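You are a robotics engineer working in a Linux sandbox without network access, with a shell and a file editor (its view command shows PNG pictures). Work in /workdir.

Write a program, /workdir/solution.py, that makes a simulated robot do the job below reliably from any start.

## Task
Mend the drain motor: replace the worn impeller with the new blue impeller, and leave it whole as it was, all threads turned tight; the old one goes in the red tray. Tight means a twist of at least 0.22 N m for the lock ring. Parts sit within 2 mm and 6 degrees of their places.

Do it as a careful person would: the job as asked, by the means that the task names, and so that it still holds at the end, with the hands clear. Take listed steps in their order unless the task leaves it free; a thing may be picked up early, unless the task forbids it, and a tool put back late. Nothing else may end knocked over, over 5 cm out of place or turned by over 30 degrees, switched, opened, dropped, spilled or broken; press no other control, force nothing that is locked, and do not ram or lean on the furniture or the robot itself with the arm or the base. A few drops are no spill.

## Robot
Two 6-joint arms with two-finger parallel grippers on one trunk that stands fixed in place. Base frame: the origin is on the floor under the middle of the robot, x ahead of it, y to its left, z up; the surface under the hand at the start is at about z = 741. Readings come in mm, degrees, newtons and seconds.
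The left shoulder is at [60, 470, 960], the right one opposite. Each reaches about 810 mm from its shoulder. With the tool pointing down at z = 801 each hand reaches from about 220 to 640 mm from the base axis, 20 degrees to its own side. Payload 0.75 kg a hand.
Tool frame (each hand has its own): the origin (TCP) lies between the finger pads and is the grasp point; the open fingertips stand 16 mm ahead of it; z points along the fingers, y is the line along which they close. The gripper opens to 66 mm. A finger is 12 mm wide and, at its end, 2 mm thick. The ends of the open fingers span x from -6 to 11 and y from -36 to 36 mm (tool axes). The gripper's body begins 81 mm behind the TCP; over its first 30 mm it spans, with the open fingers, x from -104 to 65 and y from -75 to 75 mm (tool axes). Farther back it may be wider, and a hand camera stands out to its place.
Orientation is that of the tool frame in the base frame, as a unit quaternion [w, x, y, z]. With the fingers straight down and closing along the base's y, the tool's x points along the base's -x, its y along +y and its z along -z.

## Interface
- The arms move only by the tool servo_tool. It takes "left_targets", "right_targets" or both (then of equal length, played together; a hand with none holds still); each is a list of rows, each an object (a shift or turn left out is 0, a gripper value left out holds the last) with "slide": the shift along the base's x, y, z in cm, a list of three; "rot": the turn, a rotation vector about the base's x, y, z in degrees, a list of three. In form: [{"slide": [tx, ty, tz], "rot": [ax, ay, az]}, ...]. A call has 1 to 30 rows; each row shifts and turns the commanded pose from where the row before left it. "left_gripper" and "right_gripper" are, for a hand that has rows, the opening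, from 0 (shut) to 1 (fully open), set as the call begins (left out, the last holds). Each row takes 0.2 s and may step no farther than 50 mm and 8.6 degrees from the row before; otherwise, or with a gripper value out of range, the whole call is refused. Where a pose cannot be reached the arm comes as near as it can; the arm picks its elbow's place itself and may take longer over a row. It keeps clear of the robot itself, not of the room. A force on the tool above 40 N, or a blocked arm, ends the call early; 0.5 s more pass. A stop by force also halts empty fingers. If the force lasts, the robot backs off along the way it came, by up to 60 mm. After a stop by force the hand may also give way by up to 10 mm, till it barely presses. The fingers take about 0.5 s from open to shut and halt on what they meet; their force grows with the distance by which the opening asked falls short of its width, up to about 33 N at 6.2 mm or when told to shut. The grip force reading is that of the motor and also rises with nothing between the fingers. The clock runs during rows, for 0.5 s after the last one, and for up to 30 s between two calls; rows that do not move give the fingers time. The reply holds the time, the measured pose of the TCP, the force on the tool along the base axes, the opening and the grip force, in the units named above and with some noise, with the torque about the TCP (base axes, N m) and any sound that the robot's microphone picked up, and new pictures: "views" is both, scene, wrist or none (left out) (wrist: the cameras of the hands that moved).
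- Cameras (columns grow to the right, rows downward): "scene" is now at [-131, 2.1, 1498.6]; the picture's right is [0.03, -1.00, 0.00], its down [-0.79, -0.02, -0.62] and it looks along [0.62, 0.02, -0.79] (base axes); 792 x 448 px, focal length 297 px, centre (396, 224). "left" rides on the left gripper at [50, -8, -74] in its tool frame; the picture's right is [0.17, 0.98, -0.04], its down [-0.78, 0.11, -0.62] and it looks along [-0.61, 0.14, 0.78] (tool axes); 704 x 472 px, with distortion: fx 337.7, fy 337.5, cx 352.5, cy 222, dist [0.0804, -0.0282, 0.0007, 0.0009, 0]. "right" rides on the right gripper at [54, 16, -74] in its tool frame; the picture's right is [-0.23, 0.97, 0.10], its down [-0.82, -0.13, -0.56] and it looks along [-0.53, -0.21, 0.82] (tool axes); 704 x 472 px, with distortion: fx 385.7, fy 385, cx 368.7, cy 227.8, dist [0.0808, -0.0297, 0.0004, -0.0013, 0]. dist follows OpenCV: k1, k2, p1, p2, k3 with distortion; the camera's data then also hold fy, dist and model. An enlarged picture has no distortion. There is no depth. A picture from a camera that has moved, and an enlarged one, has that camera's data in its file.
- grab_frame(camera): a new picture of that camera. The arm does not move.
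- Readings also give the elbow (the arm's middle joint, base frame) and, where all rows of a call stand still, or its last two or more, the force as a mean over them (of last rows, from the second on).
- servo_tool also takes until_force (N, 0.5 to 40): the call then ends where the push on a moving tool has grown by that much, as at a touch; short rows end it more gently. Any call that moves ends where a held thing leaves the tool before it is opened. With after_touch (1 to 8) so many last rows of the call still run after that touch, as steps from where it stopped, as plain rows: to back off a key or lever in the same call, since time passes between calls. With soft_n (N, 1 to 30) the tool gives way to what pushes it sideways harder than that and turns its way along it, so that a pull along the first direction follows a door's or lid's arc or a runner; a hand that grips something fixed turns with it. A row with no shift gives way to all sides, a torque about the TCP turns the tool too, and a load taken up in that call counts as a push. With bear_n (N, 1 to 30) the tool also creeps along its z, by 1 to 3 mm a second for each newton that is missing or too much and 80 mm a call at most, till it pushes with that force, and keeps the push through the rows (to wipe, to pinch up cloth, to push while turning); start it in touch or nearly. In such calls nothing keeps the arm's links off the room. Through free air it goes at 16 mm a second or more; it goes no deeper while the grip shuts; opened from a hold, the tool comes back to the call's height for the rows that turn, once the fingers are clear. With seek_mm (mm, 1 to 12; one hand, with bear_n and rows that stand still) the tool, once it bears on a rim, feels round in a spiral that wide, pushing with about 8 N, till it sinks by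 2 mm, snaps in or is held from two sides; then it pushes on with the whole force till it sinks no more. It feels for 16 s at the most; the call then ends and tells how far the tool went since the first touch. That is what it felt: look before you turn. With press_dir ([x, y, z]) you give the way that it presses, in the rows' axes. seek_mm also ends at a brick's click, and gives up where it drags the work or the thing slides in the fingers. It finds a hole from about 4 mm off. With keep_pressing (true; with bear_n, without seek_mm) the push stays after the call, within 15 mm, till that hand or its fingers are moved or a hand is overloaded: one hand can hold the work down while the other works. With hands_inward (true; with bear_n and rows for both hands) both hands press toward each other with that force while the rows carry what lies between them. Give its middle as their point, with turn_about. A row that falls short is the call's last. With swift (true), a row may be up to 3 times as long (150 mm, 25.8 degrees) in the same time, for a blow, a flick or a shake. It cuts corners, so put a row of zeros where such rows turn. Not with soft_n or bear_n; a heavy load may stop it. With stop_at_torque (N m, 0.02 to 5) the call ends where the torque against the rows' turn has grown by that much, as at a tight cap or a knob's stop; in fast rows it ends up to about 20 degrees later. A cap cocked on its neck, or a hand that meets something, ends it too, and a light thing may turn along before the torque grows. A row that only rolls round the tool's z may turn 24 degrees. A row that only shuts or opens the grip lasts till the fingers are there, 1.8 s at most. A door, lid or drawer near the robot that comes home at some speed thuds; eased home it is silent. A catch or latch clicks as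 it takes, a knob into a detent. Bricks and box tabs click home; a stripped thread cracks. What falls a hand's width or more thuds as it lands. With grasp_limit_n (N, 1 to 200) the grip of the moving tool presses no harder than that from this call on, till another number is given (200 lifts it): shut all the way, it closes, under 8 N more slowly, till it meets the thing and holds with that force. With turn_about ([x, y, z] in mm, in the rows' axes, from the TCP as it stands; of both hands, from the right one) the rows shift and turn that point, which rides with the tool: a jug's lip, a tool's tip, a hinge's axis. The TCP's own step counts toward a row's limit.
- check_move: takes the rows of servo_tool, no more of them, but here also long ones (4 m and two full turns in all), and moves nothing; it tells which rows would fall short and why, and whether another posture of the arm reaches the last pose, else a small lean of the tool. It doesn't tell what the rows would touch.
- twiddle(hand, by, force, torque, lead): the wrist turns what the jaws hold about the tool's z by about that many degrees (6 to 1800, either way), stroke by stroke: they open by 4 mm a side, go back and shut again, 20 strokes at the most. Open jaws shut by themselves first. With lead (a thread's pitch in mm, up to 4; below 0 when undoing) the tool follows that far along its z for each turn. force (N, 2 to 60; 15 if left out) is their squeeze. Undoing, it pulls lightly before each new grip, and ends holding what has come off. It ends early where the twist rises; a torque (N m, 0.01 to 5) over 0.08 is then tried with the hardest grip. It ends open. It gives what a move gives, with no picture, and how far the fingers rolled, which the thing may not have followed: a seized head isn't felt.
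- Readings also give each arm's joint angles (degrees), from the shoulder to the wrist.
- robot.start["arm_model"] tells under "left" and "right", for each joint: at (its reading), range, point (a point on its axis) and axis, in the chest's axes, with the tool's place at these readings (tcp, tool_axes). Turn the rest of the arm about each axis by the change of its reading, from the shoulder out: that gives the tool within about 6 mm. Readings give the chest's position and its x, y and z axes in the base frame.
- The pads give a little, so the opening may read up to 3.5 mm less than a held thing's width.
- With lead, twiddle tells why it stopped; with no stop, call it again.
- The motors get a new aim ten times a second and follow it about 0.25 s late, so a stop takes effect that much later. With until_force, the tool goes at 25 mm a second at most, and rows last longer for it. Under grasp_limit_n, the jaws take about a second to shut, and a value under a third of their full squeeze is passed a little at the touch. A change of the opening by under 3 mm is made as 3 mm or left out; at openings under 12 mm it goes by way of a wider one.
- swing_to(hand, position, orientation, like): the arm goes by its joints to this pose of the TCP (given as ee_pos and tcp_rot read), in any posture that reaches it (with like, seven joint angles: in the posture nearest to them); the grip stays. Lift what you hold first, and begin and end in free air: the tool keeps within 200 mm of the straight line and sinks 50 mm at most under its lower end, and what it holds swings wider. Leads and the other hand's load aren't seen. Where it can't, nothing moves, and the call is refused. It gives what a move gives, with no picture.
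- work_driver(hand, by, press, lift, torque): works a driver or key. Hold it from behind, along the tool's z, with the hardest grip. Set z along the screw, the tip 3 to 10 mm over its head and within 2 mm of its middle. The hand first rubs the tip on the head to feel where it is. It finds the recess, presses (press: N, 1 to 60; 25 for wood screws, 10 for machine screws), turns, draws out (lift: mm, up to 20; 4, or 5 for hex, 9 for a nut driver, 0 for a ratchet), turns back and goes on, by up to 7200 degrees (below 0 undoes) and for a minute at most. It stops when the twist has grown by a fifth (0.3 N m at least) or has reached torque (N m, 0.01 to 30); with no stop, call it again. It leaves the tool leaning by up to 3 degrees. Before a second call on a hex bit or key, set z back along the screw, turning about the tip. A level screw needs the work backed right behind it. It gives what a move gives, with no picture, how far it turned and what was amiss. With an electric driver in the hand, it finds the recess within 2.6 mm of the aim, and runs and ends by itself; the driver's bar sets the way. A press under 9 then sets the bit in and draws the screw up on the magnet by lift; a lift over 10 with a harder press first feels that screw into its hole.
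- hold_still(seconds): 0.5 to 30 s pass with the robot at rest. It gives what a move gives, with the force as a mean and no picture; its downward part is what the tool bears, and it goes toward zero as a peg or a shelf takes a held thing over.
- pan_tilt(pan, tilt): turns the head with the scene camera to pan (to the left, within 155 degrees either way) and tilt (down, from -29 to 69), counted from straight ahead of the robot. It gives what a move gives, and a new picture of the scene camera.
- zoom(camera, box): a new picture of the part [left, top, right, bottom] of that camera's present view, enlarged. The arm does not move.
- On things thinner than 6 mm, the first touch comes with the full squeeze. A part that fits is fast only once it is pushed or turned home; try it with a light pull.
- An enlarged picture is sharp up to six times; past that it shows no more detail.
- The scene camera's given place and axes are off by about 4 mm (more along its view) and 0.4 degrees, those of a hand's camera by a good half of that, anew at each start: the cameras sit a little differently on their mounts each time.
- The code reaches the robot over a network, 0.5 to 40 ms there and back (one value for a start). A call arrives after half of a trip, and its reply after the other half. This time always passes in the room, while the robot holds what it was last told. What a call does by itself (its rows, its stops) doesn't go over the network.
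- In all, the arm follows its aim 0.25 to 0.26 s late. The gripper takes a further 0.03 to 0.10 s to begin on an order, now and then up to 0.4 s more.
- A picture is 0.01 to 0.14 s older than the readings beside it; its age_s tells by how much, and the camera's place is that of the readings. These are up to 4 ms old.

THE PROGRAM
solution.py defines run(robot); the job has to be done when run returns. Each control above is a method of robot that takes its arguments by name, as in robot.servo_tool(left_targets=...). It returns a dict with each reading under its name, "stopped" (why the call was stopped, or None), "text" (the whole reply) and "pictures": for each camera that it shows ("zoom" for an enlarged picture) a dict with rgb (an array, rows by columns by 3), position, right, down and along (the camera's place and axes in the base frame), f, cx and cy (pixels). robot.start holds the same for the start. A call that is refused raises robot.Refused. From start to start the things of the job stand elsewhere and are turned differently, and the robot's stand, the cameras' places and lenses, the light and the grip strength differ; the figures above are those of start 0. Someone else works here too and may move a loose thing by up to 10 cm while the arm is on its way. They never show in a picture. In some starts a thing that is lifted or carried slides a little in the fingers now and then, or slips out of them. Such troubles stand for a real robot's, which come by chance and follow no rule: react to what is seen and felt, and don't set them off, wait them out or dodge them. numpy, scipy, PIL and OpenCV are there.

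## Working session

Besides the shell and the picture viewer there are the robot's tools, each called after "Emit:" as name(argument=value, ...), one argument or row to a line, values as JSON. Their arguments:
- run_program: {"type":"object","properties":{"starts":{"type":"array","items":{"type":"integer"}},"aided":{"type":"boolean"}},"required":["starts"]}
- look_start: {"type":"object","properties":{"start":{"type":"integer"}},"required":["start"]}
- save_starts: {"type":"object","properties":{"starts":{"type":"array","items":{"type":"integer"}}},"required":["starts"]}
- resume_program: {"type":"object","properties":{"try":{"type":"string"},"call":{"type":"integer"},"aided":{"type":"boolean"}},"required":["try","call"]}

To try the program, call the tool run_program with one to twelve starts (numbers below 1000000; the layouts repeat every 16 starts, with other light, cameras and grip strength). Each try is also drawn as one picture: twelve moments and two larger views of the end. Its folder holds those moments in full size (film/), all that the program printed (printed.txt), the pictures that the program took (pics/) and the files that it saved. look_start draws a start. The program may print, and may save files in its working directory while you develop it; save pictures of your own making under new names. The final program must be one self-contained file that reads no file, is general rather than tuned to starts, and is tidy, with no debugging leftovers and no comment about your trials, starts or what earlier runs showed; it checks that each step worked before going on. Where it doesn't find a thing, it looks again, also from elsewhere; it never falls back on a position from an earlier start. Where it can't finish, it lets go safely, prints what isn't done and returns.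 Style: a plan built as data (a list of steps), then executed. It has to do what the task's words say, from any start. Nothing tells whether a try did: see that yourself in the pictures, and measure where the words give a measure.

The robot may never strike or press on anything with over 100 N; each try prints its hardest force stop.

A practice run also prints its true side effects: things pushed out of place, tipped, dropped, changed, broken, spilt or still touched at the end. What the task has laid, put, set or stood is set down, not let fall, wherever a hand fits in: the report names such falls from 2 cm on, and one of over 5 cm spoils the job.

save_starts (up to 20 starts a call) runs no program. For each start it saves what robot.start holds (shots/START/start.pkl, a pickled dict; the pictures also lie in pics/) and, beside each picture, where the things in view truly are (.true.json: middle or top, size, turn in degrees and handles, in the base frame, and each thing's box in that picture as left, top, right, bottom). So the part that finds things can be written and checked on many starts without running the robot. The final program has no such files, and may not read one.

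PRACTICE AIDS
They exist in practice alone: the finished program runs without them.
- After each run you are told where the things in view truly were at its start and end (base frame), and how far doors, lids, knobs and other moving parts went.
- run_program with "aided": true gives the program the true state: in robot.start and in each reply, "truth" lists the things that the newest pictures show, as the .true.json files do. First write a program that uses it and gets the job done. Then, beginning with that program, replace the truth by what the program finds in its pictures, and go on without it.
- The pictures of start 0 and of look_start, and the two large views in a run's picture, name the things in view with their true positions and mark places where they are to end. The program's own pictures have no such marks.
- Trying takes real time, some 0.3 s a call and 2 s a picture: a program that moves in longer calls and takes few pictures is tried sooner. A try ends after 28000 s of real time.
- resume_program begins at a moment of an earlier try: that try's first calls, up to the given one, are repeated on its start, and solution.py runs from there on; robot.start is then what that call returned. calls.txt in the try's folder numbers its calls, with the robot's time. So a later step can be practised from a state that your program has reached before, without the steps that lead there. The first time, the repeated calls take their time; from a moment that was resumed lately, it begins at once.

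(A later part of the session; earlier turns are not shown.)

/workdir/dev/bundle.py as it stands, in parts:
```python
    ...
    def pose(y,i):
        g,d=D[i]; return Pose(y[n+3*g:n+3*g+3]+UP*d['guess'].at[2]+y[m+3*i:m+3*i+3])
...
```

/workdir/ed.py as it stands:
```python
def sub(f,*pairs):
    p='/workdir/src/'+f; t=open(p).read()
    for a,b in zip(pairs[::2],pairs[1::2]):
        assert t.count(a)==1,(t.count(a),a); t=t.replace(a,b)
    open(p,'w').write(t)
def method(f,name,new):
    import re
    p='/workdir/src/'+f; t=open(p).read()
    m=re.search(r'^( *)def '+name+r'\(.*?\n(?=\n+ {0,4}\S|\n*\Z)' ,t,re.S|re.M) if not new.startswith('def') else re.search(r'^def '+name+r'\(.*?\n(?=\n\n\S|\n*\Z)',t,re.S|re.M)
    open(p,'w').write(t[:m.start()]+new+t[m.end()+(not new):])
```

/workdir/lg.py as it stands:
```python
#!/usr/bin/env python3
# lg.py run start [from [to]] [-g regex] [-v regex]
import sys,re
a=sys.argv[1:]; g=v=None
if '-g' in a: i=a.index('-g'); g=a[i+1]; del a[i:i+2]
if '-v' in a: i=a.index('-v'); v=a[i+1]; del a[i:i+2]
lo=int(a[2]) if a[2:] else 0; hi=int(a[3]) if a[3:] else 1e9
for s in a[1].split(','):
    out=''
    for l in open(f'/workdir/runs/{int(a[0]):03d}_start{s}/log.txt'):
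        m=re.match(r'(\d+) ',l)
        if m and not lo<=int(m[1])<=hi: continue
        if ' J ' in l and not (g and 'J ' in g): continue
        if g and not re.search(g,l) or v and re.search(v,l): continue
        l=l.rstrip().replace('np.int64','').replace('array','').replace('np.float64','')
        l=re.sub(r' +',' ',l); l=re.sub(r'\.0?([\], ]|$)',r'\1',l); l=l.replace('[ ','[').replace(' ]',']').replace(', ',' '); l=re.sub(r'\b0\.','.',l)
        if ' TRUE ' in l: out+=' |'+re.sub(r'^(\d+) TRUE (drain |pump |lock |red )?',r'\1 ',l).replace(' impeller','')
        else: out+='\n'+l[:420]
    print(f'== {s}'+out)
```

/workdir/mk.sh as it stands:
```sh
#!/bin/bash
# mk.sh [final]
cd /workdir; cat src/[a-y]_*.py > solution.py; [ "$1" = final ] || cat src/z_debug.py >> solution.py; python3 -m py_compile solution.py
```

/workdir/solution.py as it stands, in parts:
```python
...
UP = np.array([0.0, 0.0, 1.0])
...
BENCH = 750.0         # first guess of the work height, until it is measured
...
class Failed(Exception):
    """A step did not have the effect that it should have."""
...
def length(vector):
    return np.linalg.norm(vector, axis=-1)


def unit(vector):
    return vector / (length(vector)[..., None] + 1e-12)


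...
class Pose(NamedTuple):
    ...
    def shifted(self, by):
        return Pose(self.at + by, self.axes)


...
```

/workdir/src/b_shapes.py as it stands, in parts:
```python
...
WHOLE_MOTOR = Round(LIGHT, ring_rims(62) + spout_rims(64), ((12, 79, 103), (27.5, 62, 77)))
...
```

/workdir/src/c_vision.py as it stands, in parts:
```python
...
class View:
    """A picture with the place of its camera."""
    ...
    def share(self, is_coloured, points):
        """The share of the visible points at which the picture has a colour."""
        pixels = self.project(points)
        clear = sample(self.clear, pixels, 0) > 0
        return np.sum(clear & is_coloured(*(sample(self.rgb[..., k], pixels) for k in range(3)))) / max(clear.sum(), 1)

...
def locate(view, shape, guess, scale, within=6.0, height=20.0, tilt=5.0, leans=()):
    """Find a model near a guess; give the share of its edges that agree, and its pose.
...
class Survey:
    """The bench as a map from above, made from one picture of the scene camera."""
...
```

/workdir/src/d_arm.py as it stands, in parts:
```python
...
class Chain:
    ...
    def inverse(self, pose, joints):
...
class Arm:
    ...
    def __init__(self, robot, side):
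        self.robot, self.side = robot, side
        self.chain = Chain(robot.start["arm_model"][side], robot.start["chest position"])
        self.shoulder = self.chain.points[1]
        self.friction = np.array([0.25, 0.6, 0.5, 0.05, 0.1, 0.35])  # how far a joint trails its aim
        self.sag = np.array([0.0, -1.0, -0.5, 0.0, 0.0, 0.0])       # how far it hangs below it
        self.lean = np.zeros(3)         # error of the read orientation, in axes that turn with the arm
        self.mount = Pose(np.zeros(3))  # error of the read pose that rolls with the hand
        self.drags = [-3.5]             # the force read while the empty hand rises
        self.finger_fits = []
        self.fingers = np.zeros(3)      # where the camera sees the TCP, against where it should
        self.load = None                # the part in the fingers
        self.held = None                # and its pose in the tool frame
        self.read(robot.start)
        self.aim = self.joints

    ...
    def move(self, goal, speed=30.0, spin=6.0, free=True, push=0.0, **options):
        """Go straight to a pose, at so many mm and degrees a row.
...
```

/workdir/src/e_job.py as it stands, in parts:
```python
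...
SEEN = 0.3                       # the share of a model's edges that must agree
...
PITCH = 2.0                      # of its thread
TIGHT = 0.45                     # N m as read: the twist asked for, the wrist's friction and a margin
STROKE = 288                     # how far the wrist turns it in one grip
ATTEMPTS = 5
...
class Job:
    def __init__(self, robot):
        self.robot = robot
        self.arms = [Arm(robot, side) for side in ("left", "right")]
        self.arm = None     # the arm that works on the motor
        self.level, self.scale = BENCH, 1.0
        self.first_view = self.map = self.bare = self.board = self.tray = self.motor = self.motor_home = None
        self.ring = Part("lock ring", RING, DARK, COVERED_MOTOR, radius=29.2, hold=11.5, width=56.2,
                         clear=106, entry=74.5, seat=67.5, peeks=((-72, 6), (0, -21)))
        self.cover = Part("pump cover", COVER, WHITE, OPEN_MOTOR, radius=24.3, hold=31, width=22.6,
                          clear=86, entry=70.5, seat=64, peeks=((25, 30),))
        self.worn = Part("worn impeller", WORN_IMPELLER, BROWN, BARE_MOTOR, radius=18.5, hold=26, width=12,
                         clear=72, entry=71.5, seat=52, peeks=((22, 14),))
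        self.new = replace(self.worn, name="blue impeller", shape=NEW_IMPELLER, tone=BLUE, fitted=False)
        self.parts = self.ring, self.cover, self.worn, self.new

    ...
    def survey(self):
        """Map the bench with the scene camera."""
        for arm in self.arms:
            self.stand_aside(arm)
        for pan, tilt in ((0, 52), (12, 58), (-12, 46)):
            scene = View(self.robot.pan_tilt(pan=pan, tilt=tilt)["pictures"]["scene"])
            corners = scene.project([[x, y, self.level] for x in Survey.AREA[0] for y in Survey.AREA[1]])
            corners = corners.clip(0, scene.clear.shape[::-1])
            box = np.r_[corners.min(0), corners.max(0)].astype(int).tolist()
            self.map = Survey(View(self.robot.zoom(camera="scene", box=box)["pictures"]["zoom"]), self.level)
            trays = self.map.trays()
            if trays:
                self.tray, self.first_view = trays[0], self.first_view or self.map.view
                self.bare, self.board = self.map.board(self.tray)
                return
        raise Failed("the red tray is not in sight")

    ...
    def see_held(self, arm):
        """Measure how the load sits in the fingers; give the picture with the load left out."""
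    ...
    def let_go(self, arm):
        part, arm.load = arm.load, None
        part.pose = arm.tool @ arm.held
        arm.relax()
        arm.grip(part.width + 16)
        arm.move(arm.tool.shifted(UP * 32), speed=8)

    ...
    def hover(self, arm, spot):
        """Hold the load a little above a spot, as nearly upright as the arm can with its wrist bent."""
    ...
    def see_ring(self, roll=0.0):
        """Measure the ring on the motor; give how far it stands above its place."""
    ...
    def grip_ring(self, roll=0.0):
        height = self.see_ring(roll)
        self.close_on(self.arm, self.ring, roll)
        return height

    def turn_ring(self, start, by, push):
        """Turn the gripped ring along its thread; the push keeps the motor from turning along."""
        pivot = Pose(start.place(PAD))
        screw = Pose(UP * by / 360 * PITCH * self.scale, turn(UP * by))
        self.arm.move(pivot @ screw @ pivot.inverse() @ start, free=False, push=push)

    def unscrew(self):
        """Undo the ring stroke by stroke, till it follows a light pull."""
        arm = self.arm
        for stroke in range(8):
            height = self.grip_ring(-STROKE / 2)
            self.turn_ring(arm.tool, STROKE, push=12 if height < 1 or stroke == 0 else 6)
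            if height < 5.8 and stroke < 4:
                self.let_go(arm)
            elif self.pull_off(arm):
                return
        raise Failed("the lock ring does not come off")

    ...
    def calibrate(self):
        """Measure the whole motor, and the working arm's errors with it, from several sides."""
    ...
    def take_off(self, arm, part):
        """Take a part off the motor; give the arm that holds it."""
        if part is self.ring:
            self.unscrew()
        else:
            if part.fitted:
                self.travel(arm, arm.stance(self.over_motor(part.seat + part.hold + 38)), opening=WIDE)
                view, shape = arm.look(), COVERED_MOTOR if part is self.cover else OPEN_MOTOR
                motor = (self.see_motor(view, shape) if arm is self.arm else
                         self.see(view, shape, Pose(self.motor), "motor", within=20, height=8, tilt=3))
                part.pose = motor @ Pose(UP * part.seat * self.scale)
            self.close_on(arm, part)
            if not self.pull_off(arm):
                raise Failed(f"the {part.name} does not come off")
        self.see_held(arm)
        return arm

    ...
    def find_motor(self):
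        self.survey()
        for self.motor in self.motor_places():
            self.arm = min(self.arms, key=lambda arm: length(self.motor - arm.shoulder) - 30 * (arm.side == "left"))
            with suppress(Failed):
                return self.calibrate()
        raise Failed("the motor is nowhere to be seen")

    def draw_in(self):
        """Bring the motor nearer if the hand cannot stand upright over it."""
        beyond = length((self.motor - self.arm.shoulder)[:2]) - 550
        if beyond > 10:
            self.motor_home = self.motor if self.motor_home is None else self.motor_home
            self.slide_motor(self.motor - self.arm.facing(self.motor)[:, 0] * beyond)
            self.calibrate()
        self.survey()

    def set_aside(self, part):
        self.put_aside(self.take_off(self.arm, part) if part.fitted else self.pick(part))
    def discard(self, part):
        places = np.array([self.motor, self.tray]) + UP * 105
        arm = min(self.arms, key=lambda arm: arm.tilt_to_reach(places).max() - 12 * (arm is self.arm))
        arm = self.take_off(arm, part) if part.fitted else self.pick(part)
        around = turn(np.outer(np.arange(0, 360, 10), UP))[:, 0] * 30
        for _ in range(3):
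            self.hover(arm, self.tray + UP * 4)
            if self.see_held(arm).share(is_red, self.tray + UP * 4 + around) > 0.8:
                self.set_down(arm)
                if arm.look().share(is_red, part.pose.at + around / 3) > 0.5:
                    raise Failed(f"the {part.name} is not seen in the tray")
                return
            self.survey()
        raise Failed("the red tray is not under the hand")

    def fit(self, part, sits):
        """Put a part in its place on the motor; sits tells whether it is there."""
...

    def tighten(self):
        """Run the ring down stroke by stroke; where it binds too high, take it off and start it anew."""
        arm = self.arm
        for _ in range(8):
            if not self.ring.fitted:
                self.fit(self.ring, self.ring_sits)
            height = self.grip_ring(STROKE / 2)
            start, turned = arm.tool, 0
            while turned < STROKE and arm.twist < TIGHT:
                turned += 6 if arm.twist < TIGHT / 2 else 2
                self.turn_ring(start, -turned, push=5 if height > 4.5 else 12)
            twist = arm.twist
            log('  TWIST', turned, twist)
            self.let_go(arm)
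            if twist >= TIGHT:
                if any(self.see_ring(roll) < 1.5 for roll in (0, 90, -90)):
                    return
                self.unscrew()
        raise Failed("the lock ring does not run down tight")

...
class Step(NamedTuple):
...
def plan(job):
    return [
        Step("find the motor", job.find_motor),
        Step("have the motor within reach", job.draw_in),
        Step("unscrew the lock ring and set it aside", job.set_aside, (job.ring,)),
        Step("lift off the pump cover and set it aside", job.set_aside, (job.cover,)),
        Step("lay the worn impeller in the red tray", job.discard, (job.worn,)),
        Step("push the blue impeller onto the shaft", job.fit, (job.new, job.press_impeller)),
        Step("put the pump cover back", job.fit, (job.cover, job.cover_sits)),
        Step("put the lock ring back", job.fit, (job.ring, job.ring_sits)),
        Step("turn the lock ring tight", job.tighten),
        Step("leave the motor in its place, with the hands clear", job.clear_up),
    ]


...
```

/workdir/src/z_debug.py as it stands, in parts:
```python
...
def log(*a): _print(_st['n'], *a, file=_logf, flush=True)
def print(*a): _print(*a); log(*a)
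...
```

```bash
cd /workdir && cat > /tmp/e1.py <<'EOF'
from ed import *
sub('e_job.py',
"""        self.level, self.scale = BENCH, 1.0
""",
"""        self.level, self.scale = BENCH, 1.0
        self.scene_error = np.zeros(3)
""",
"""            self.map = Survey(View(self.robot.zoom(camera="scene", box=box)["pictures"]["zoom"]), self.level)
            trays = self.map.trays()
            if trays:
                self.tray, self.first_view = trays[0], self.first_view or self.map.view
""",
"""            view = View(self.robot.zoom(camera="scene", box=box)["pictures"]["zoom"])
            view.camera = view.camera.shifted(-self.scene_error)
            self.map = Survey(view, self.level)
            trays = self.map.trays()
            if trays:
                self.tray, self.first_view = trays[0], self.first_view or view
""",
"""            self.calibrate()
        self.survey()

""",
"""            self.calibrate()

    def map_bench(self):
        \"\"\"Correct the scene camera so that it sees the motor where the working arm does.\"\"\"
        self.survey()
        agreement, seen = locate(self.map.view, WHOLE_MOTOR, Pose(self.motor, self.ring.pose.axes), self.scale,
                                 within=25, height=0.5, tilt=0.1)
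        if agreement > SEEN:
            self.scene_error, self.first_view = self.scene_error + seen.at - self.motor, None
            self.survey()
        log('  TRAY', self.tray, self.scene_error)

""",
"""        Step("have the motor within reach", job.draw_in),
""",
"""        Step("have the motor within reach", job.draw_in),
        Step("map the bench", job.map_bench),
""",
"""                part.pose = motor @ Pose(UP * part.seat * self.scale)
""",
"""                part.pose, arm.offset = motor @ Pose(UP * part.seat * self.scale), motor.at - self.motor
""",
"""            self.hover(arm, self.tray + UP * 4)
            if self.see_held(arm).share(is_red, self.tray + UP * 4 + around) > 0.8:
""",
"""            floor = self.tray + arm.offset + UP * 4
            self.hover(arm, floor)
            if self.see_held(arm).share(is_red, floor + around) > 0.8:
""",
"""        self.arm.move(pivot @ screw @ pivot.inverse() @ start, free=False, push=push)
""",
"""        self.arm.move(pivot @ screw @ pivot.inverse() @ start, free=False, push=push)
        log('  TW', by, round(self.arm.joints[5], 1), self.arm.twist, self.arm.force)
""")
sub('d_arm.py',
"""        self.load = None                # the part""",
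"""        self.offset = np.zeros(3)       # where this arm finds things, against where the working arm does
        self.load = None                # the part""")
EOF
PYTHONPATH=. python3 /tmp/e1.py && ./mk.sh
```

```text
(no output)
```

Emit:
run_program(
  starts=[19,21],
  aided=true,
)

```text
start 19: the program ran to its end; ended at 989 s after 587 calls; force stops 0; side effects: none; picture: runs/038_start19/film.png
truly, at the start (base frame, mm): drain motor middle [429.0, 96.0, 786.0], turned -88.0 degrees; blue impeller middle [542.0, -87.0, 764.0], turned -101.0 degrees; pump cover middle [429.0, 96.0, 834.0], turned -88.0 degrees; lock ring middle [429.0, 96.0, 820.0], turned -88.0 degrees; worn impeller middle [429.0, 96.0, 818.0], turned -88.0 degrees; scrap top [346.0, -164.0, 756.0], turned 89.0 degrees; red tray middle [346.0, -164.0, 763.0], turned 89.0 degrees; drain motor parts board middle [386.0, 29.0, 751.0], turned -91.0 degrees; drain motor leaflet middle [692.0, 108.0, 874.0], turned -87.0 degrees
truly, at the end (base frame, mm): drain motor middle [427.0, 96.0, 786.0], turned -90.0 degrees; blue impeller middle [427.0, 96.0, 818.0], turned -69.0 degrees; pump cover middle [427.0, 96.0, 834.0], turned -91.0 degrees; lock ring middle [427.0, 96.0, 820.0], turned 108.0 degrees; worn impeller middle [350.0, -167.0, 772.0], turned -74.0 degrees; scrap top [346.0, -164.0, 756.0], turned 89.0 degrees; red tray middle [346.0, -164.0, 763.0], turned 89.0 degrees
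The drain motor is mended.

start 21: the program ran to its end; ended at 1079 s after 647 calls; force stops 0; side effects: none; picture: runs/038_start21/film.png
truly, at the start (base frame, mm): drain motor middle [437.0, 121.0, 782.0], turned -148.0 degrees; blue impeller middle [566.0, -77.0, 763.0], turned -19.0 degrees; pump cover middle [437.0, 121.0, 831.0], turned -148.0 degrees; lock ring middle [437.0, 121.0, 816.0], turned -148.0 degrees; worn impeller middle [437.0, 121.0, 815.0], turned -148.0 degrees; scrap top [401.0, -61.0, 750.0], turned 164.0 degrees; drain motor parts board middle [472.0, 149.0, 746.0], turned -95.0 degrees; red tray middle [401.0, -61.0, 757.0], turned 164.0 degrees; drain motor leaflet middle [767.0, 138.0, 868.0], turned -88.0 degrees
truly, at the end (base frame, mm): drain motor middle [436.0, 121.0, 782.0], turned -148.0 degrees; blue impeller middle [436.0, 120.0, 815.0], turned 16.0 degrees; pump cover middle [435.0, 121.0, 831.0], turned -149.0 degrees; lock ring middle [436.0, 121.0, 816.0], turned -134.0 degrees; worn impeller middle [405.0, -57.0, 767.0], turned -160.0 degrees; scrap top [401.0, -61.0, 750.0], turned 164.0 degrees; drain motor parts board middle [472.0, 150.0, 746.0], turned -95.0 degrees
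truly, parts that move: brown carton left bottom flap turns from 90 (shut) to 0 (open) degrees: 0 at the start, 0 to 0 on the way, 0 at the end
The drain motor is mended.
```

```bash
cd /workdir && ./lg.py 38 19,21 -g 'TRAY|Trouble|TWIST'; cat > dev/tw.py <<'EOF'
import sys,re,numpy as np
import matplotlib; matplotlib.use('Agg'); import matplotlib.pyplot as plt
ds=sys.argv[1:]
fig,ax=plt.subplots(len(ds),3,figsize=(13,2.0*len(ds)),squeeze=False,gridspec_kw=dict(width_ratios=[4,1.5,1.5]))
for d,a in zip(ds,ax):
    r=np.array([[float(x) for x in l.split()[2:6]] for l in open(d+'/log.txt') if ' TW ' in l])
    r=r[r[:,0]<0]
    a[0].plot(r[:,2],'.-'); a[0].plot(r[:,3]/100); a[0].grid(); a[0].set_title(d,fontsize=8)
    a[1].plot(-r[-18:,0],r[-18:,2],'.-'); a[1].grid(); a[2].plot(r[-18:,1],r[-18:,2],'.-'); a[2].grid()
plt.tight_layout(); plt.savefig('pics/tw.png',dpi=80)
EOF
python3 dev/tw.py runs/038_*
```

```text
== 19
29 TRAY [345.2 -165.2 750.8] [1.8 -4.2 0]
415 TWIST 288 .09
473 TWIST 288 .09
531 TWIST 288 .13
579 TWIST 228 .58
== 21
29 TRAY [403.2 -56.8 752.2] [2.7 -4 -0]
425 TWIST 288 .02
485 TWIST 288 .06
544 TWIST 288 .11
601 TWIST 288 .08
639 TWIST 126 .52Traceback (most recent call last):
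  File "/workdir/dev/tw.py", line 2, in <module>
    import matplotlib; matplotlib.use('Agg'); import matplotlib.pyplot as plt
    ^^^^^^^^^^^^^^^^^
ModuleNotFoundError: No module named 'matplotlib'
```

```bash
cd /workdir && cat > dev/tw.py <<'EOF'
import sys,re,numpy as np
for d in sys.argv[1:]:
    r=np.array([[float(x) for x in l.split()[2:6]] for l in open(d+'/log.txt') if ' TW ' in l])
    print(d,'undo',r[r[:,0]>0][:,2])
    r=r[r[:,0]<0]
    for s in np.split(r,np.where(np.diff(r[:,0])>0)[0]+1):
        print('  n',len(s),'first',(s[:4,2]*100).round().astype(int),'pct',(np.percentile(s[:,2],[0,10,50,90,100])*100).round().astype(int),'F',np.median(s[:,3]))
    print('  end',' '.join(f'{-a:.0f}/{b-r[-1,1]:.0f}:{c*100:.0f}' for a,b,c,_ in r[-14:]))
EOF
python3 dev/tw.py runs/038_*
```

```text
runs/038_start19 undo [-0.14 -0.11 -0.15 -0.14 -0.12]
  n 48 first [11  6 11 13] pct [ 6  9 12 15 17] F 11.45
  n 48 first [13 10 10 12] pct [ 6  8 12 14 17] F 10.25
  n 48 first [ 6 12 12 13] pct [ 6  9 12 13 15] F 17.55
  n 38 first [13  6  8 16] pct [ 6  8 11 16 58] F 17.75
  end 150/76:11 156/71:11 162/65:8 168/59:9 174/53:12 180/47:16 186/41:12 192/35:11 198/29:15 204/23:11 210/17:12 216/11:11 222/6:21 228/0:58
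runs/038_start21 undo [-0.16 -0.13 -0.15 -0.16 -0.15]
  n 48 first [13  6  9  9] pct [ 2  5  8 11 14] F 9.95
  n 48 first [ 8 10  7  9] pct [ 5  7  9 12 15] F 7.45
  n 48 first [12 11 11  2] pct [-1  2  7 11 12] F 16.8
  n 48 first [ 4  4  6 10] pct [ 0  3  8 11 14] F 17.55
  n 23 first [9 6 7 6] pct [ 1  3  7 28 52] F 19.5
  end 60/64:8 66/59:10 72/53:8 78/47:7 84/40:7 90/35:5 96/29:6 102/23:10 108/17:10 114/11:13 120/5:24 122/4:29 124/2:39 126/0:52
```

```bash
cd /workdir && cat > /tmp/e2.py <<'EOF'
from ed import *
sub('e_job.py',
"""TIGHT = 0.45                     # N m as read: the twist asked for, the wrist's friction and a margin
""",
"""TIGHT = 0.28                     # N m: the twist asked for, with a margin for the reading's noise
""",
"""        self.scene_error = np.zeros(3)
""",
"""        self.scene_error = np.zeros(3)
        self.twists = [0.1] * 5     # as read while the ring is run down: mostly the wrist's own friction
""",
"""            self.turn_ring(arm.tool, STROKE, push=12 if height < 1 or stroke == 0 else 6)
""",
"""            start = arm.tool
            if stroke == 0 or height < 1:
                self.break_loose(start)
            self.turn_ring(start, STROKE, push=6)
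""",
"""    def unscrew(self):
""",
"""    def break_loose(self, start):
        for by, push in ((14, 14), (26, 24)):
            self.turn_ring(start, by, push)
            if abs(self.arm.twist) - np.median(self.twists) < TIGHT:
                return
        raise Failed("the lock ring does not come loose")

    def run_down(self, push):
        \"\"\"Screw the gripped ring on by one stroke, or till it is well tight; give the twist that it has met.\"\"\"
        start, turned, end, twist = self.arm.tool, 0, STROKE, 0.0
        while turned < end and twist < 1.25 * TIGHT:
            turned += 6 if twist < 0.25 * TIGHT else 2
            self.turn_ring(start, -turned, push)
            self.twists.append(self.arm.twist)
            twist = self.arm.twist - np.median(self.twists)
            if twist > 0.6 * TIGHT:
                end = min(end, turned + 10)
        log('  TWIST', turned, round(twist, 2), np.median(self.twists))
        return twist

    def unscrew(self):
""")
method('e_job.py','tighten','''    def tighten(self):
        """Run the ring down stroke by stroke; where it binds too high, take it off and start it anew."""
        twist = 0.0
        for _ in range(8):
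            if not self.ring.fitted:
                self.fit(self.ring, self.ring_sits)
            height = self.grip_ring(STROKE / 2)
            twist = self.run_down(push=5 if height > 4.5 else 12 + 30 * twist)
            self.let_go(self.arm)
            if twist >= TIGHT:
                if any(self.see_ring(roll) < 1.5 for roll in (0, 90, -90)):
                    return
                self.unscrew()
        raise Failed("the lock ring does not run down tight")
''')
EOF
PYTHONPATH=. python3 /tmp/e2.py && ./mk.sh && sed -i 's/- 30 \* (arm.side == "left")/+ 130 * (arm.side == "left")/' solution.py && grep -n "arm.side ==" solution.py
```

```text
1080:            self.arm = min(self.arms, key=lambda arm: length(self.motor - arm.shoulder) + 130 * (arm.side == "left"))
```

Emit:
run_program(
  starts=[28,29],
  aided=true,
)

```text
start 28: the program ran to its end; ended at 1002 s after 594 calls; force stops 0; side effects: none; picture: runs/039_start28/film.png
truly, at the start (base frame, mm): drain motor middle [425.0, 3.0, 783.0], turned -89.0 degrees; blue impeller middle [471.0, -171.0, 765.0], turned 171.0 degrees; pump cover middle [425.0, 3.0, 830.0], turned -89.0 degrees; lock ring middle [425.0, 3.0, 816.0], turned -89.0 degrees; scrap top [370.0, -128.0, 753.0], turned -32.0 degrees; drain motor parts board middle [384.0, 4.0, 748.0], turned -92.0 degrees; red tray middle [370.0, -128.0, 760.0], turned -32.0 degrees; drain motor leaflet middle [666.0, -31.0, 871.0], turned -95.0 degrees
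truly, at the end (base frame, mm): drain motor middle [422.0, 0.0, 783.0], turned -89.0 degrees; blue impeller middle [422.0, 0.0, 815.0], turned -174.0 degrees; pump cover middle [423.0, 0.0, 830.0], turned -90.0 degrees; lock ring middle [422.0, 0.0, 816.0], turned 96.0 degrees; worn impeller middle [361.0, -147.0, 769.0], turned -93.0 degrees; scrap top [361.0, -149.0, 753.0], turned -21.0 degrees; red tray middle [361.0, -149.0, 760.0], turned -21.0 degrees
The drain motor is mended.

start 29: the program ran to its end; ended at 1093 s after 646 calls; force stops 0; side effects: none; picture: runs/039_start29/film.png
truly, at the start (base frame, mm): drain motor middle [410.0, 37.0, 798.0], turned -118.0 degrees; blue impeller middle [474.0, -167.0, 779.0], turned 167.0 degrees; pump cover middle [410.0, 37.0, 846.0], turned -118.0 degrees; lock ring middle [410.0, 37.0, 832.0], turned -118.0 degrees; worn impeller middle [410.0, 37.0, 830.0], turned -118.0 degrees; scrap top [323.0, -224.0, 766.0], turned 91.0 degrees; drain motor parts board middle [400.0, -14.0, 762.0], turned -99.0 degrees; red tray middle [323.0, -224.0, 773.0], turned 91.0 degrees; drain motor leaflet middle [675.0, -143.0, 884.0], turned -99.0 degrees
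truly, at the end (base frame, mm): drain motor middle [411.0, 37.0, 798.0], turned -110.0 degrees; blue impeller middle [411.0, 37.0, 830.0], turned -167.0 degrees; pump cover middle [412.0, 37.0, 846.0], turned -109.0 degrees; lock ring middle [411.0, 37.0, 832.0], turned -15.0 degrees; worn impeller middle [324.0, -228.0, 783.0], turned -130.0 degrees; scrap top [323.0, -225.0, 766.0], turned 91.0 degrees; red tray middle [323.0, -225.0, 773.0], turned 91.0 degrees
The drain motor is mended.
```

```bash
cd /workdir && ./lg.py 39 28,29 -g 'TRUE drain motor \[|TRUE red|TWIST|STEP|Trouble|TRAY' | cut -c1-330; python3 dev/tw.py runs/039_* | grep -v ' n '; ./lg.py 37 12,13 0 30 -g 'TRUE'
```

```text
== 28
0 STEP find the motor |1 motor [425 3 783] -89 0 [116 87 69] |1 tray [370 -128 760] -32 0 [110 90 22]
22 STEP have the motor within reach |32 motor [424 1 784] -89 1 |33 motor [395 -36 783] -88 0 |33 tray [361 -147 760] -22 0
52 STEP map the bench
59 TRAY [361.1 -144.3 744.8] [1.1 -.8 -.1]
59 STEP unscrew the lock ring and set it aside |120 motor [395 -37 783] -88 0
143 STEP lift off the pump cover and set it aside
174 STEP lay the worn impeller in the red tray |189 motor [394 -37 783] -88 0
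208 STEP push the blue impeller onto the shaft
269 STEP put the pump cover back
304 STEP put the lock ring back |335 motor [394 -36 783] -88 0
343 STEP turn the lock ring tight
396 TWIST 288 .02 .12
454 TWIST 288 0 .12 |505 motor [394 -37 783] -88 0 |506 tray [361 -148 760] -22 0
513 TWIST 288 -.03 .12
565 TWIST 250 .39 .13
570 STEP leave the motor in its place with the hands clear |586 motor [393 -38 784] -88 0 |586 tray [361 -149 760] -21 0 |587 motor [422 0 783] -89 0
== 29
0 STEP find the motor |1 motor [410 37 798] -118 0 [118 89 71] |1 tray [323 -224 773] 91 0 [110 90 22]
22 STEP have the motor within reach |32 motor [408 35 798] -118 0 |33 motor [372 -18 798] -118 0 |34 motor [371 -18 798] -118 0
52 STEP map the bench
59 TRAY [324.7 -225.6 757.8] [1.3 -4.5 -0]
59 STEP unscrew the lock ring and set it aside
156 STEP lift off the pump cover and set it aside
188 STEP lay the worn impeller in the red tray
224 STEP push the blue impeller onto the shaft
281 STEP put the pump cover back
314 STEP put the lock ring back |343 motor [371 -17 798] -117 0
351 STEP turn the lock ring tight |366 motor [371 -18 798] -117 0 |387 motor [370 -18 798] -117 0
406 TWIST 288 0 .1 |418 motor [370 -19 798] -117 0
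464 TWIST 288 .02 .12 |465 motor [370 -20 798] -116 0 |480 motor [370 -21 798] -116 0 |486 motor [369 -21 798] -116 0 |495 tray [323 -225 773] 91 0
521 TWIST 288 -.04 .12 |522 motor [369 -23 798] -116 0 |567 motor [368 -23 798] -116 0 |571 motor [368 -24 798] -116 0 |576 motor [367 -24 798] -114 0 |577 motor [366 -25 798] -113 0 |578 motor [365 -25 798] -113 0
599 TWIST 290 .01 .12 |600 motor [365 -26 798] -112 0 |601 motor [366 -26 798] -112 0 |621 motor [366 -27 798] -112 0
626 TWIST 46 .41 .12
631 STEP leave the motor in its place with the hands clear |638 motor [363 -30 798] -112 1 |639 motor [408 32 798] -109 0 |640 motor [411 37 798] -110 0
runs/039_start28 undo [-0.16 -0.11 -0.1  -0.13 -0.16 -0.1 ]
  end 180/-69:17 186/-63:10 192/-57:14 198/-51:12 204/-45:11 210/-39:18 216/-33:17 222/-27:15 228/-21:16 234/-15:11 240/-9:15 246/-4:28 248/-2:37 250/0:52
runs/039_start29 undo [-0.12 -0.09 -0.14 -0.12 -0.09 -0.09]
  end 266/203:7 272/209:14 278/215:12 284/221:10 290/227:13 6/-39:9 12/-33:12 18/-27:9 24/-21:8 30/-15:12 36/-9:16 42/-3:28 44/-2:37 46/0:53
== 12 |1 motor [425 3 783] -89 0 [116 87 69] |1 blue [471 -171 765] 171 0 [36 36 33] |1 cover [425 3 830] -89 0 [47 47 40] |1 ring [425 3 816] -89 0 [57 57 16] |1 tray [370 -128 760] -32 0 [110 90 22] |8 motor leaflet [666 -31 871] -95 0 [420 193 265] |10 worn [425 3 815] -89 0 [36 36 33]
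== 13 |1 motor [410 37 798] -118 0 [118 89 71] |1 blue [474 -167 779] 167 0 [36 36 34] |1 cover [410 37 846] -118 0 [48 48 41] |1 ring [410 37 832] -118 0 [58 58 17] |1 tray [323 -224 773] 91 0 [110 90 22] |1 motor leaflet [675 -143 884] -99 0 [420 193 265] |10 worn [410 37 830] -118 0 [36 36 34]
```

```bash
cd /workdir && cat > /tmp/e3.py <<'EOF'
from ed import *
sub('e_job.py',
"""            self.arm = min(self.arms, key=lambda arm: length(self.motor - arm.shoulder) - 30 * (arm.side == "left"))
""",
"""            free_side = self.motor + 40 * unit(self.motor - self.tray)
            self.arm = min(self.arms, key=lambda arm: length(free_side - arm.shoulder))
""")
EOF
PYTHONPATH=. python3 /tmp/e3.py && ./mk.sh
```

```text
(no output)
```

Emit:
run_program(
  starts=[32,33,34,35,36,37,38,39,40,41,42,43],
  aided=true,
)

```text
start 32: the program ran to its end; ended at 949 s after 584 calls; force stops 0; side effects: none; picture: runs/040_start32/film.png
truly, at the start (base frame, mm): drain motor middle [390.0, 101.0, 786.0], turned -80.0 degrees; blue impeller middle [516.0, -56.0, 768.0], turned -17.0 degrees; pump cover middle [390.0, 101.0, 833.0], turned -80.0 degrees; lock ring middle [390.0, 101.0, 819.0], turned -80.0 degrees; worn impeller middle [390.0, 101.0, 818.0], turned -80.0 degrees; scrap top [388.0, -93.0, 755.0], turned -19.0 degrees; red tray middle [388.0, -93.0, 762.0], turned -19.0 degrees; drain motor parts board middle [381.0, 61.0, 751.0], turned -93.0 degrees; drain motor leaflet middle [705.0, 67.0, 873.0], turned -92.0 degrees
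truly, at the end (base frame, mm): drain motor middle [386.0, 104.0, 786.0], turned -81.0 degrees; blue impeller middle [387.0, 104.0, 818.0], turned 18.0 degrees; pump cover middle [387.0, 104.0, 833.0], turned -93.0 degrees; lock ring middle [386.0, 104.0, 819.0], turned -144.0 degrees; worn impeller middle [381.0, -84.0, 772.0], turned -90.0 degrees; scrap top [388.0, -93.0, 755.0], turned -19.0 degrees; red tray middle [388.0, -93.0, 762.0], turned -19.0 degrees
The drain motor is mended.

start 33: the program ran to its end; ended at 1048 s after 592 calls; force stops 0; side effects: none; picture: runs/040_start33/film.png
truly, at the start (base frame, mm): drain motor middle [389.0, 30.0, 798.0], turned -96.0 degrees; blue impeller middle [538.0, -71.0, 780.0], turned -11.0 degrees; pump cover middle [389.0, 30.0, 845.0], turned -96.0 degrees; lock ring middle [389.0, 30.0, 831.0], turned -96.0 degrees; scrap top [378.0, -160.0, 768.0], turned -104.0 degrees; red tray middle [378.0, -160.0, 775.0], turned -104.0 degrees; drain motor parts board middle [440.0, 49.0, 763.0], turned -106.0 degrees; drain motor leaflet middle [744.0, 40.0, 886.0], turned -100.0 degrees
truly, at the end (base frame, mm): drain motor middle [387.0, 31.0, 798.0], turned -97.0 degrees; blue impeller middle [387.0, 30.0, 829.0], turned 18.0 degrees; pump cover middle [388.0, 30.0, 845.0], turned -97.0 degrees; lock ring middle [387.0, 31.0, 831.0], turned -67.0 degrees; worn impeller middle [380.0, -157.0, 784.0], turned -108.0 degrees; scrap top [378.0, -159.0, 768.0], turned -104.0 degrees; red tray middle [378.0, -159.0, 775.0], turned -104.0 degrees
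The drain motor is mended.

start 34: the program ran to its end; ended at 1024 s after 617 calls; force stops 0; side effects: none; picture: runs/040_start34/film.png
truly, at the start (base frame, mm): drain motor middle [365.0, 91.0, 785.0], turned -54.0 degrees; blue impeller middle [516.0, 51.0, 767.0], turned 129.0 degrees; pump cover middle [365.0, 91.0, 832.0], turned -54.0 degrees; lock ring middle [365.0, 91.0, 818.0], turned -54.0 degrees; worn impeller middle [365.0, 91.0, 817.0], turned -54.0 degrees; scrap top [405.0, -123.0, 754.0], turned 114.0 degrees; red tray middle [405.0, -123.0, 761.0], turned 114.0 degrees; drain motor parts board middle [389.0, 92.0, 750.0], turned -83.0 degrees; drain motor leaflet middle [708.0, 47.0, 873.0], turned -84.0 degrees
truly, at the end (base frame, mm): drain motor middle [362.0, 91.0, 785.0], turned -50.0 degrees; blue impeller middle [362.0, 90.0, 817.0], turned 115.0 degrees; pump cover middle [361.0, 91.0, 832.0], turned -31.0 degrees; lock ring middle [362.0, 91.0, 818.0], turned -123.0 degrees; worn impeller middle [410.0, -121.0, 771.0], turned -70.0 degrees; scrap top [405.0, -123.0, 754.0], turned 114.0 degrees; red tray middle [405.0, -123.0, 761.0], turned 114.0 degrees; drain motor parts board middle [389.0, 92.0, 750.0], turned -83.0 degrees
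Trouble in 'unscrew the lock ring and set it aside': the lock ring is not seen where it should be
The drain motor is mended.

start 35: the program ran to its end; ended at 968 s after 571 calls; force stops 0; side effects: none; picture: runs/040_start35/film.png
truly, at the start (base frame, mm): drain motor middle [429.0, 96.0, 786.0], turned -88.0 degrees; blue impeller middle [542.0, -87.0, 764.0], turned -101.0 degrees; pump cover middle [429.0, 96.0, 834.0], turned -88.0 degrees; lock ring middle [429.0, 96.0, 820.0], turned -88.0 degrees; scrap top [346.0, -164.0, 756.0], turned 89.0 degrees; red tray middle [346.0, -164.0, 763.0], turned 89.0 degrees; drain motor parts board middle [386.0, 29.0, 751.0], turned -91.0 degrees
truly, at the end (base frame, mm): drain motor middle [426.0, 98.0, 786.0], turned -90.0 degrees; blue impeller middle [426.0, 98.0, 818.0], turned -60.0 degrees; pump cover middle [426.0, 98.0, 834.0], turned -90.0 degrees; lock ring middle [426.0, 98.0, 820.0], turned -176.0 degrees; worn impeller middle [343.0, -162.0, 772.0], turned -95.0 degrees; scrap top [345.0, -163.0, 756.0], turned 89.0 degrees; red tray middle [345.0, -163.0, 763.0], turned 89.0 degrees
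The drain motor is mended.

start 36: the program ran to its end; ended at 908 s after 539 calls; force stops 0; side effects: none; picture: runs/040_start36/film.png
truly, at the start (base frame, mm): drain motor middle [397.0, 197.0, 799.0], turned -76.0 degrees; blue impeller middle [576.0, -1.0, 781.0], turned 150.0 degrees; pump cover middle [397.0, 197.0, 845.0], turned -76.0 degrees; lock ring middle [397.0, 197.0, 831.0], turned -76.0 degrees; worn impeller middle [397.0, 197.0, 830.0], turned -76.0 degrees; scrap top [433.0, -13.0, 769.0], turned -174.0 degrees; red tray middle [433.0, -13.0, 776.0], turned -174.0 degrees; drain motor parts board middle [444.0, 189.0, 765.0], turned -86.0 degrees; drain motor leaflet middle [743.0, 105.0, 887.0], turned -95.0 degrees
truly, at the end (base frame, mm): drain motor middle [395.0, 197.0, 799.0], turned -77.0 degrees; blue impeller middle [395.0, 197.0, 830.0], turned 152.0 degrees; pump cover middle [394.0, 197.0, 845.0], turned -77.0 degrees; lock ring middle [395.0, 197.0, 831.0], turned -95.0 degrees; worn impeller middle [434.0, -10.0, 785.0], turned -87.0 degrees; scrap top [433.0, -13.0, 769.0], turned -174.0 degrees; drain motor parts board middle [444.0, 189.0, 765.0], turned -86.0 degrees
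The drain motor is mended.

start 37: the program ran to its end; ended at 1068 s after 631 calls; force stops 0; side effects: none; picture: runs/040_start37/film.png
truly, at the start (base frame, mm): drain motor middle [437.0, 121.0, 782.0], turned -148.0 degrees; blue impeller middle [566.0, -77.0, 763.0], turned -19.0 degrees; pump cover middle [437.0, 121.0, 831.0], turned -148.0 degrees; lock ring middle [437.0, 121.0, 816.0], turned -148.0 degrees; worn impeller middle [437.0, 121.0, 815.0], turned -148.0 degrees; scrap top [401.0, -61.0, 750.0], turned 164.0 degrees; red tray middle [401.0, -61.0, 757.0], turned 164.0 degrees; drain motor parts board middle [472.0, 149.0, 746.0], turned -95.0 degrees; drain motor leaflet middle [767.0, 138.0, 868.0], turned -88.0 degrees
truly, at the end (base frame, mm): drain motor middle [439.0, 120.0, 782.0], turned -148.0 degrees; blue impeller middle [439.0, 119.0, 815.0], turned 17.0 degrees; pump cover middle [439.0, 119.0, 831.0], turned -148.0 degrees; lock ring middle [439.0, 120.0, 816.0], turned -135.0 degrees; worn impeller middle [406.0, -57.0, 767.0], turned -161.0 degrees; scrap top [401.0, -61.0, 750.0], turned 164.0 degrees; drain motor parts board middle [472.0, 149.0, 746.0], turned -95.0 degrees
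truly, parts that move: brown carton left bottom flap turns from 90 (shut) to 0 (open) degrees: 0 at the start, 0 to 0 on the way, 0 at the end
The drain motor is mended.

start 38: the program ran to its end; ended at 1156 s after 711 calls; force stops 0; side effects: none; picture: runs/040_start38/film.png
truly, at the start (base frame, mm): drain motor middle [419.0, 71.0, 788.0], turned -95.0 degrees; blue impeller middle [504.0, -54.0, 770.0], turned 156.0 degrees; pump cover middle [419.0, 71.0, 835.0], turned -95.0 degrees; lock ring middle [419.0, 71.0, 821.0], turned -95.0 degrees; worn impeller middle [419.0, 71.0, 820.0], turned -95.0 degrees; scrap top [411.0, -136.0, 757.0], turned 121.0 degrees; drain motor parts board middle [359.0, 65.0, 753.0], turned -84.0 degrees; red tray middle [411.0, -136.0, 764.0], turned 121.0 degrees; drain motor leaflet middle [685.0, -42.0, 875.0], turned -83.0 degrees
truly, at the end (base frame, mm): drain motor middle [413.0, 75.0, 788.0], turned -98.0 degrees; blue impeller middle [413.0, 75.0, 820.0], turned -167.0 degrees; pump cover middle [413.0, 75.0, 835.0], turned -97.0 degrees; lock ring middle [413.0, 75.0, 821.0], turned 64.0 degrees; worn impeller middle [416.0, -138.0, 774.0], turned -109.0 degrees; scrap top [411.0, -135.0, 757.0], turned 121.0 degrees; red tray middle [411.0, -135.0, 764.0], turned 121.0 degrees
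Trouble in 'push the blue impeller onto the shaft': the blue impeller does not sit in its place
The drain motor is mended.

start 39: the program ran to its end; ended at 1005 s after 602 calls; force stops 0; side effects: none; picture: runs/040_start39/film.png
truly, at the start (base frame, mm): drain motor middle [408.0, 80.0, 788.0], turned -73.0 degrees; blue impeller middle [558.0, 50.0, 766.0], turned -22.0 degrees; pump cover middle [408.0, 80.0, 835.0], turned -73.0 degrees; lock ring middle [408.0, 80.0, 821.0], turned -73.0 degrees; scrap top [366.0, -63.0, 758.0], turned -10.0 degrees; red tray middle [366.0, -63.0, 765.0], turned -10.0 degrees; drain motor parts board middle [412.0, 116.0, 753.0], turned -99.0 degrees
truly, at the end (base frame, mm): drain motor middle [407.0, 79.0, 788.0], turned -74.0 degrees; blue impeller middle [407.0, 78.0, 820.0], turned -31.0 degrees; pump cover middle [408.0, 79.0, 835.0], turned -73.0 degrees; lock ring middle [407.0, 79.0, 821.0], turned 119.0 degrees; worn impeller middle [362.0, -63.0, 774.0], turned -83.0 degrees; scrap top [366.0, -64.0, 758.0], turned -10.0 degrees; drain motor parts board middle [412.0, 116.0, 753.0], turned -99.0 degrees
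The drain motor is mended.

start 40: the program ran to its end; ended at 1014 s after 622 calls; force stops 0; side effects: none; picture: runs/040_start40/film.png
truly, at the start (base frame, mm): drain motor middle [398.0, 170.0, 787.0], turned -47.0 degrees; blue impeller middle [538.0, -63.0, 765.0], turned -11.0 degrees; pump cover middle [398.0, 170.0, 832.0], turned -47.0 degrees; lock ring middle [398.0, 170.0, 819.0], turned -47.0 degrees; worn impeller middle [398.0, 170.0, 817.0], turned -47.0 degrees; scrap top [362.0, -70.0, 757.0], turned -178.0 degrees; red tray middle [362.0, -70.0, 764.0], turned -178.0 degrees; drain motor parts board middle [400.0, 90.0, 753.0], turned -96.0 degrees; drain motor leaflet middle [721.0, 5.0, 876.0], turned -97.0 degrees
truly, at the end (base frame, mm): drain motor middle [394.0, 168.0, 787.0], turned -50.0 degrees; blue impeller middle [395.0, 167.0, 817.0], turned 12.0 degrees; pump cover middle [395.0, 168.0, 832.0], turned -55.0 degrees; lock ring middle [394.0, 168.0, 819.0], turned 85.0 degrees; worn impeller middle [362.0, -62.0, 773.0], turned -63.0 degrees; scrap top [362.0, -71.0, 757.0], turned -178.0 degrees; red tray middle [362.0, -71.0, 764.0], turned -178.0 degrees; drain motor parts board middle [401.0, 89.0, 753.0], turned -96.0 degrees
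The drain motor is mended.

start 41: the program ran to its end; ended at 967 s after 589 calls; force stops 0; side effects: none; picture: runs/040_start41/film.png
truly, at the start (base frame, mm): drain motor middle [325.0, 179.0, 796.0], turned -81.0 degrees; blue impeller middle [562.0, -14.0, 773.0], turned 10.0 degrees; pump cover middle [325.0, 179.0, 843.0], turned -81.0 degrees; lock ring middle [325.0, 179.0, 829.0], turned -81.0 degrees; worn impeller middle [325.0, 179.0, 827.0], turned -81.0 degrees; scrap top [447.0, -59.0, 765.0], turned -113.0 degrees; red tray middle [447.0, -59.0, 772.0], turned -113.0 degrees; drain motor parts board middle [358.0, 153.0, 761.0], turned -76.0 degrees; drain motor leaflet middle [669.0, 161.0, 883.0], turned -73.0 degrees
truly, at the end (base frame, mm): drain motor middle [320.0, 182.0, 796.0], turned -83.0 degrees; blue impeller middle [320.0, 182.0, 827.0], turned 52.0 degrees; pump cover middle [320.0, 182.0, 843.0], turned -87.0 degrees; lock ring middle [320.0, 182.0, 829.0], turned -110.0 degrees; worn impeller middle [453.0, -58.0, 781.0], turned -76.0 degrees; scrap top [447.0, -59.0, 765.0], turned -113.0 degrees; drain motor parts board middle [358.0, 153.0, 761.0], turned -76.0 degrees
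The drain motor is mended.

start 42: the program ran to its end; ended at 1233 s after 890 calls; force stops 0; side effects: none; picture: runs/040_start42/film.png
truly, at the start (base frame, mm): drain motor middle [446.0, 67.0, 785.0], turned -96.0 degrees; blue impeller middle [554.0, -214.0, 766.0], turned 103.0 degrees; pump cover middle [446.0, 67.0, 832.0], turned -96.0 degrees; lock ring middle [446.0, 67.0, 818.0], turned -96.0 degrees; scrap top [385.0, -178.0, 753.0], turned 63.0 degrees; red tray middle [385.0, -178.0, 760.0], turned 63.0 degrees; drain motor parts board middle [485.0, -6.0, 749.0], turned -103.0 degrees
truly, at the end (base frame, mm): drain motor middle [446.0, 67.0, 785.0], turned -95.0 degrees; blue impeller middle [467.0, -67.0, 766.0], turned 107.0 degrees; pump cover middle [417.0, 182.0, 770.0], turned -88.0 degrees; lock ring middle [500.0, 193.0, 758.0], turned 132.0 degrees; worn impeller middle [388.0, -170.0, 770.0], turned -109.0 degrees; scrap top [385.0, -177.0, 753.0], turned 63.0 degrees; red tray middle [385.0, -177.0, 760.0], turned 63.0 degrees
Trouble in 'push the blue impeller onto the shaft': the blue impeller does not sit straight in the fingers
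Trouble in 'push the blue impeller onto the shaft': the blue impeller does not sit straight in the fingers
Trouble in 'push the blue impeller onto the shaft': the blue impeller does not sit straight in the fingers
Trouble in 'push the blue impeller onto the shaft': the blue impeller does not sit straight in the fingers
Trouble in 'push the blue impeller onto the shaft': the blue impeller does not sit straight in the fingers
Not done: push the blue impeller onto the shaft; put the pump cover back; put the lock ring back; turn the lock ring tight; leave the motor in its place, with the hands clear

start 43: the program ran to its end; ended at 1050 s after 611 calls; force stops 0; side effects: none; picture: runs/040_start43/film.png
truly, at the start (base frame, mm): drain motor middle [352.0, 206.0, 801.0], turned -127.0 degrees; blue impeller middle [500.0, -27.0, 782.0], turned -162.0 degrees; pump cover middle [352.0, 206.0, 850.0], turned -127.0 degrees; lock ring middle [352.0, 206.0, 835.0], turned -127.0 degrees; worn impeller middle [352.0, 206.0, 834.0], turned -127.0 degrees; scrap top [369.0, -29.0, 769.0], turned 126.0 degrees; red tray middle [369.0, -29.0, 776.0], turned 126.0 degrees; drain motor parts board middle [393.0, 175.0, 764.0], turned -82.0 degrees; drain motor leaflet middle [699.0, 91.0, 887.0], turned -80.0 degrees
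truly, at the end (base frame, mm): drain motor middle [351.0, 207.0, 801.0], turned -127.0 degrees; blue impeller middle [351.0, 207.0, 834.0], turned -121.0 degrees; pump cover middle [351.0, 208.0, 850.0], turned -119.0 degrees; lock ring middle [351.0, 207.0, 835.0], turned -131.0 degrees; worn impeller middle [367.0, -28.0, 786.0], turned -143.0 degrees; scrap top [369.0, -29.0, 769.0], turned 126.0 degrees; drain motor parts board middle [393.0, 175.0, 764.0], turned -82.0 degrees
The drain motor is mended.
```

```bash
cd /workdir; ./lg.py 40 42 -g 'STEP|CAL|held|Trouble' | head -40; 
```

```text
== 42
0 STEP find the motor
22 CAL [444.4 63.7 754.3] .9751 lean [-.5 .7 1.1] mount [-2.1 -0 -2.9] worst 1
22 STEP have the motor within reach
22 STEP map the bench
29 STEP unscrew the lock ring and set it aside
116 held [2.3 .1 18.8] [0 .2 0]
133 STEP lift off the pump cover and set it aside
150 held [.9 -0 39.7] [-.3 -.5 0]
164 STEP lay the worn impeller in the red tray
198 held [14.4 -1.5 31.5] [1.7 26.2 0]
203 held [14.4 -1.5 31.5] [1.7 26.2 0]
215 STEP push the blue impeller onto the shaft
231 held [1.1 -.1 29.4] [1.2 -.6 0]
260 held [2 -.5 33.3] [2.1 -.5 0]
289 held [1.4 -.4 32.2] [1.6 -.7 0]
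318 held [2 -0 32.5] [1 -.5 0]
335 Trouble in 'push the blue impeller onto the shaft': the blue impeller does not sit straight in the fingers
335 STEP free the hands and look again
348 STEP push the blue impeller onto the shaft
363 held [1.7 -.2 33] [1.4 -.2 0]
393 held [1.6 -.5 33.7] [2 -.6 0]
420 held [11.2 -.4 29.5] [2 20.2 0]
448 held [2.2 -.5 32.6] [1.9 -.5 0]
466 Trouble in 'push the blue impeller onto the shaft': the blue impeller does not sit straight in the fingers
466 STEP free the hands and look again
479 STEP push the blue impeller onto the shaft
494 held [11 -.3 31.8] [2.1 18.3 0]
525 held [1.8 -.8 33.1] [2.3 -.2 0]
557 held [1.6 -.5 32.4] [1.6 -.6 0]
585 held [2.2 -.2 32.3] [1 -.5 0]
603 Trouble in 'push the blue impeller onto the shaft': the blue impeller does not sit straight in the fingers
603 STEP free the hands and look again
616 STEP push the blue impeller onto the shaft
637 held [2 -.1 27.2] [1.5 -0 0]
666 held [2 -.4 33] [2.3 -.8 0]
696 held [12 -.3 36.4] [.8 19.7 0]
726 held [1.8 -.3 32.8] [2.1 -1 0]
741 Trouble in 'push the blue impeller onto the shaft': the blue impeller does not sit straight in the fingers
741 STEP free the hands and look again
```

```bash
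cd /workdir && ./lg.py 40 42 215 480 -g 'move let_go|held' | cut -c1-100; ./lg.py 40 42 -g 'TRUE (lock|pump)' | tail -c 400; ls runs/040_start42/pics | grep zoom | head -5; cat dev/b2.py | head -30
```

```text
== 42
231 held [1.1 -.1 29.4] [1.2 -.6 0]
250 move let_go r [385.3 -52.8 804.3] at [384.8 -52.9 801.8] F -4 w 27.5
260 held [2 -.5 33.3] [2.1 -.5 0]
278 move let_go r [476.4 -65 810.1] at [473.8 -67.1 805.8] F -3 w 27.5
289 held [1.4 -.4 32.2] [1.6 -.7 0]
307 move let_go r [382.3 -51.7 807.7] at [381.9 -51.9 807.6] F -4 w 27.5
318 held [2 -0 32.5] [1 -.5 0]
335 move let_go r [473.3 -67.5 808.5] at [473.4 -66.9 808.8] F -3 w 27.5
363 held [1.7 -.2 33] [1.4 -.2 0]
381 move let_go r [380.7 -51.8 808.1] at [380 -53 805.7] F -5 w 27.5
393 held [1.6 -.5 33.7] [2 -.6 0]
408 move let_go r [534.7 -37.4 819] at [531.5 -40.5 814.5] F -3 w 27.5
420 held [11.2 -.4 29.5] [2 20.2 0]
438 move let_go r [380.7 -46.9 808.3] at [380.3 -47.4 809] F -4 w 27.5
448 held [2.2 -.5 32.6] [1.9 -.5 0]
466 move let_go r [534.5 -34.9 812] at [533.3 -35.3 807.8] F -4 w 27.5
|149 cover [447 68 870] -96 0 |151 cover [446 69 877] -96 1 |152 cover [445 69 875] -96 1 |153 cover [418 179 880] -89 0 |154 cover [418 180 799] -88 0 |155 cover [418 180 784] -88 0 |156 cover [417 181 780] -88 0 |157 cover [417 182 777] -88 1 |158 cover [418 181 775] -88 1 |159 cover [418 181 772] -88 0 |160 cover [418 181 770] -88 0 |162 cover [417 181 770] -88 0 |163 cover [417 182 770] -88 0
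007_zoom.json
007_zoom.png
033_zoom.json
033_zoom.png
035_zoom.json
import json,glob,sys
for f in ('a_head','b_shapes','c_vision'): exec(open(f'/workdir/src/{f}.py').read())
np.set_printoptions(precision=0,suppress=True,linewidth=200)
import re
for d in sys.argv[1:]:
    T=np.array(eval(re.search(r'TRUE red tray (\[.*?\])',open(d+'/log.txt').read())[1])); o=[]
    for f in sorted(glob.glob(d+'/pics/*zoom.png'))[:7]:
        p=json.load(open(f[:-3]+'json')); p['rgb']=cv2.imread(f)[...,::-1]
        S=Survey(View(p),T[2]-11); o.append([(a-T)[:2] for a in S.trays()])
    print(d,str(o).replace('array','').replace(' ','').replace('.',''))
```

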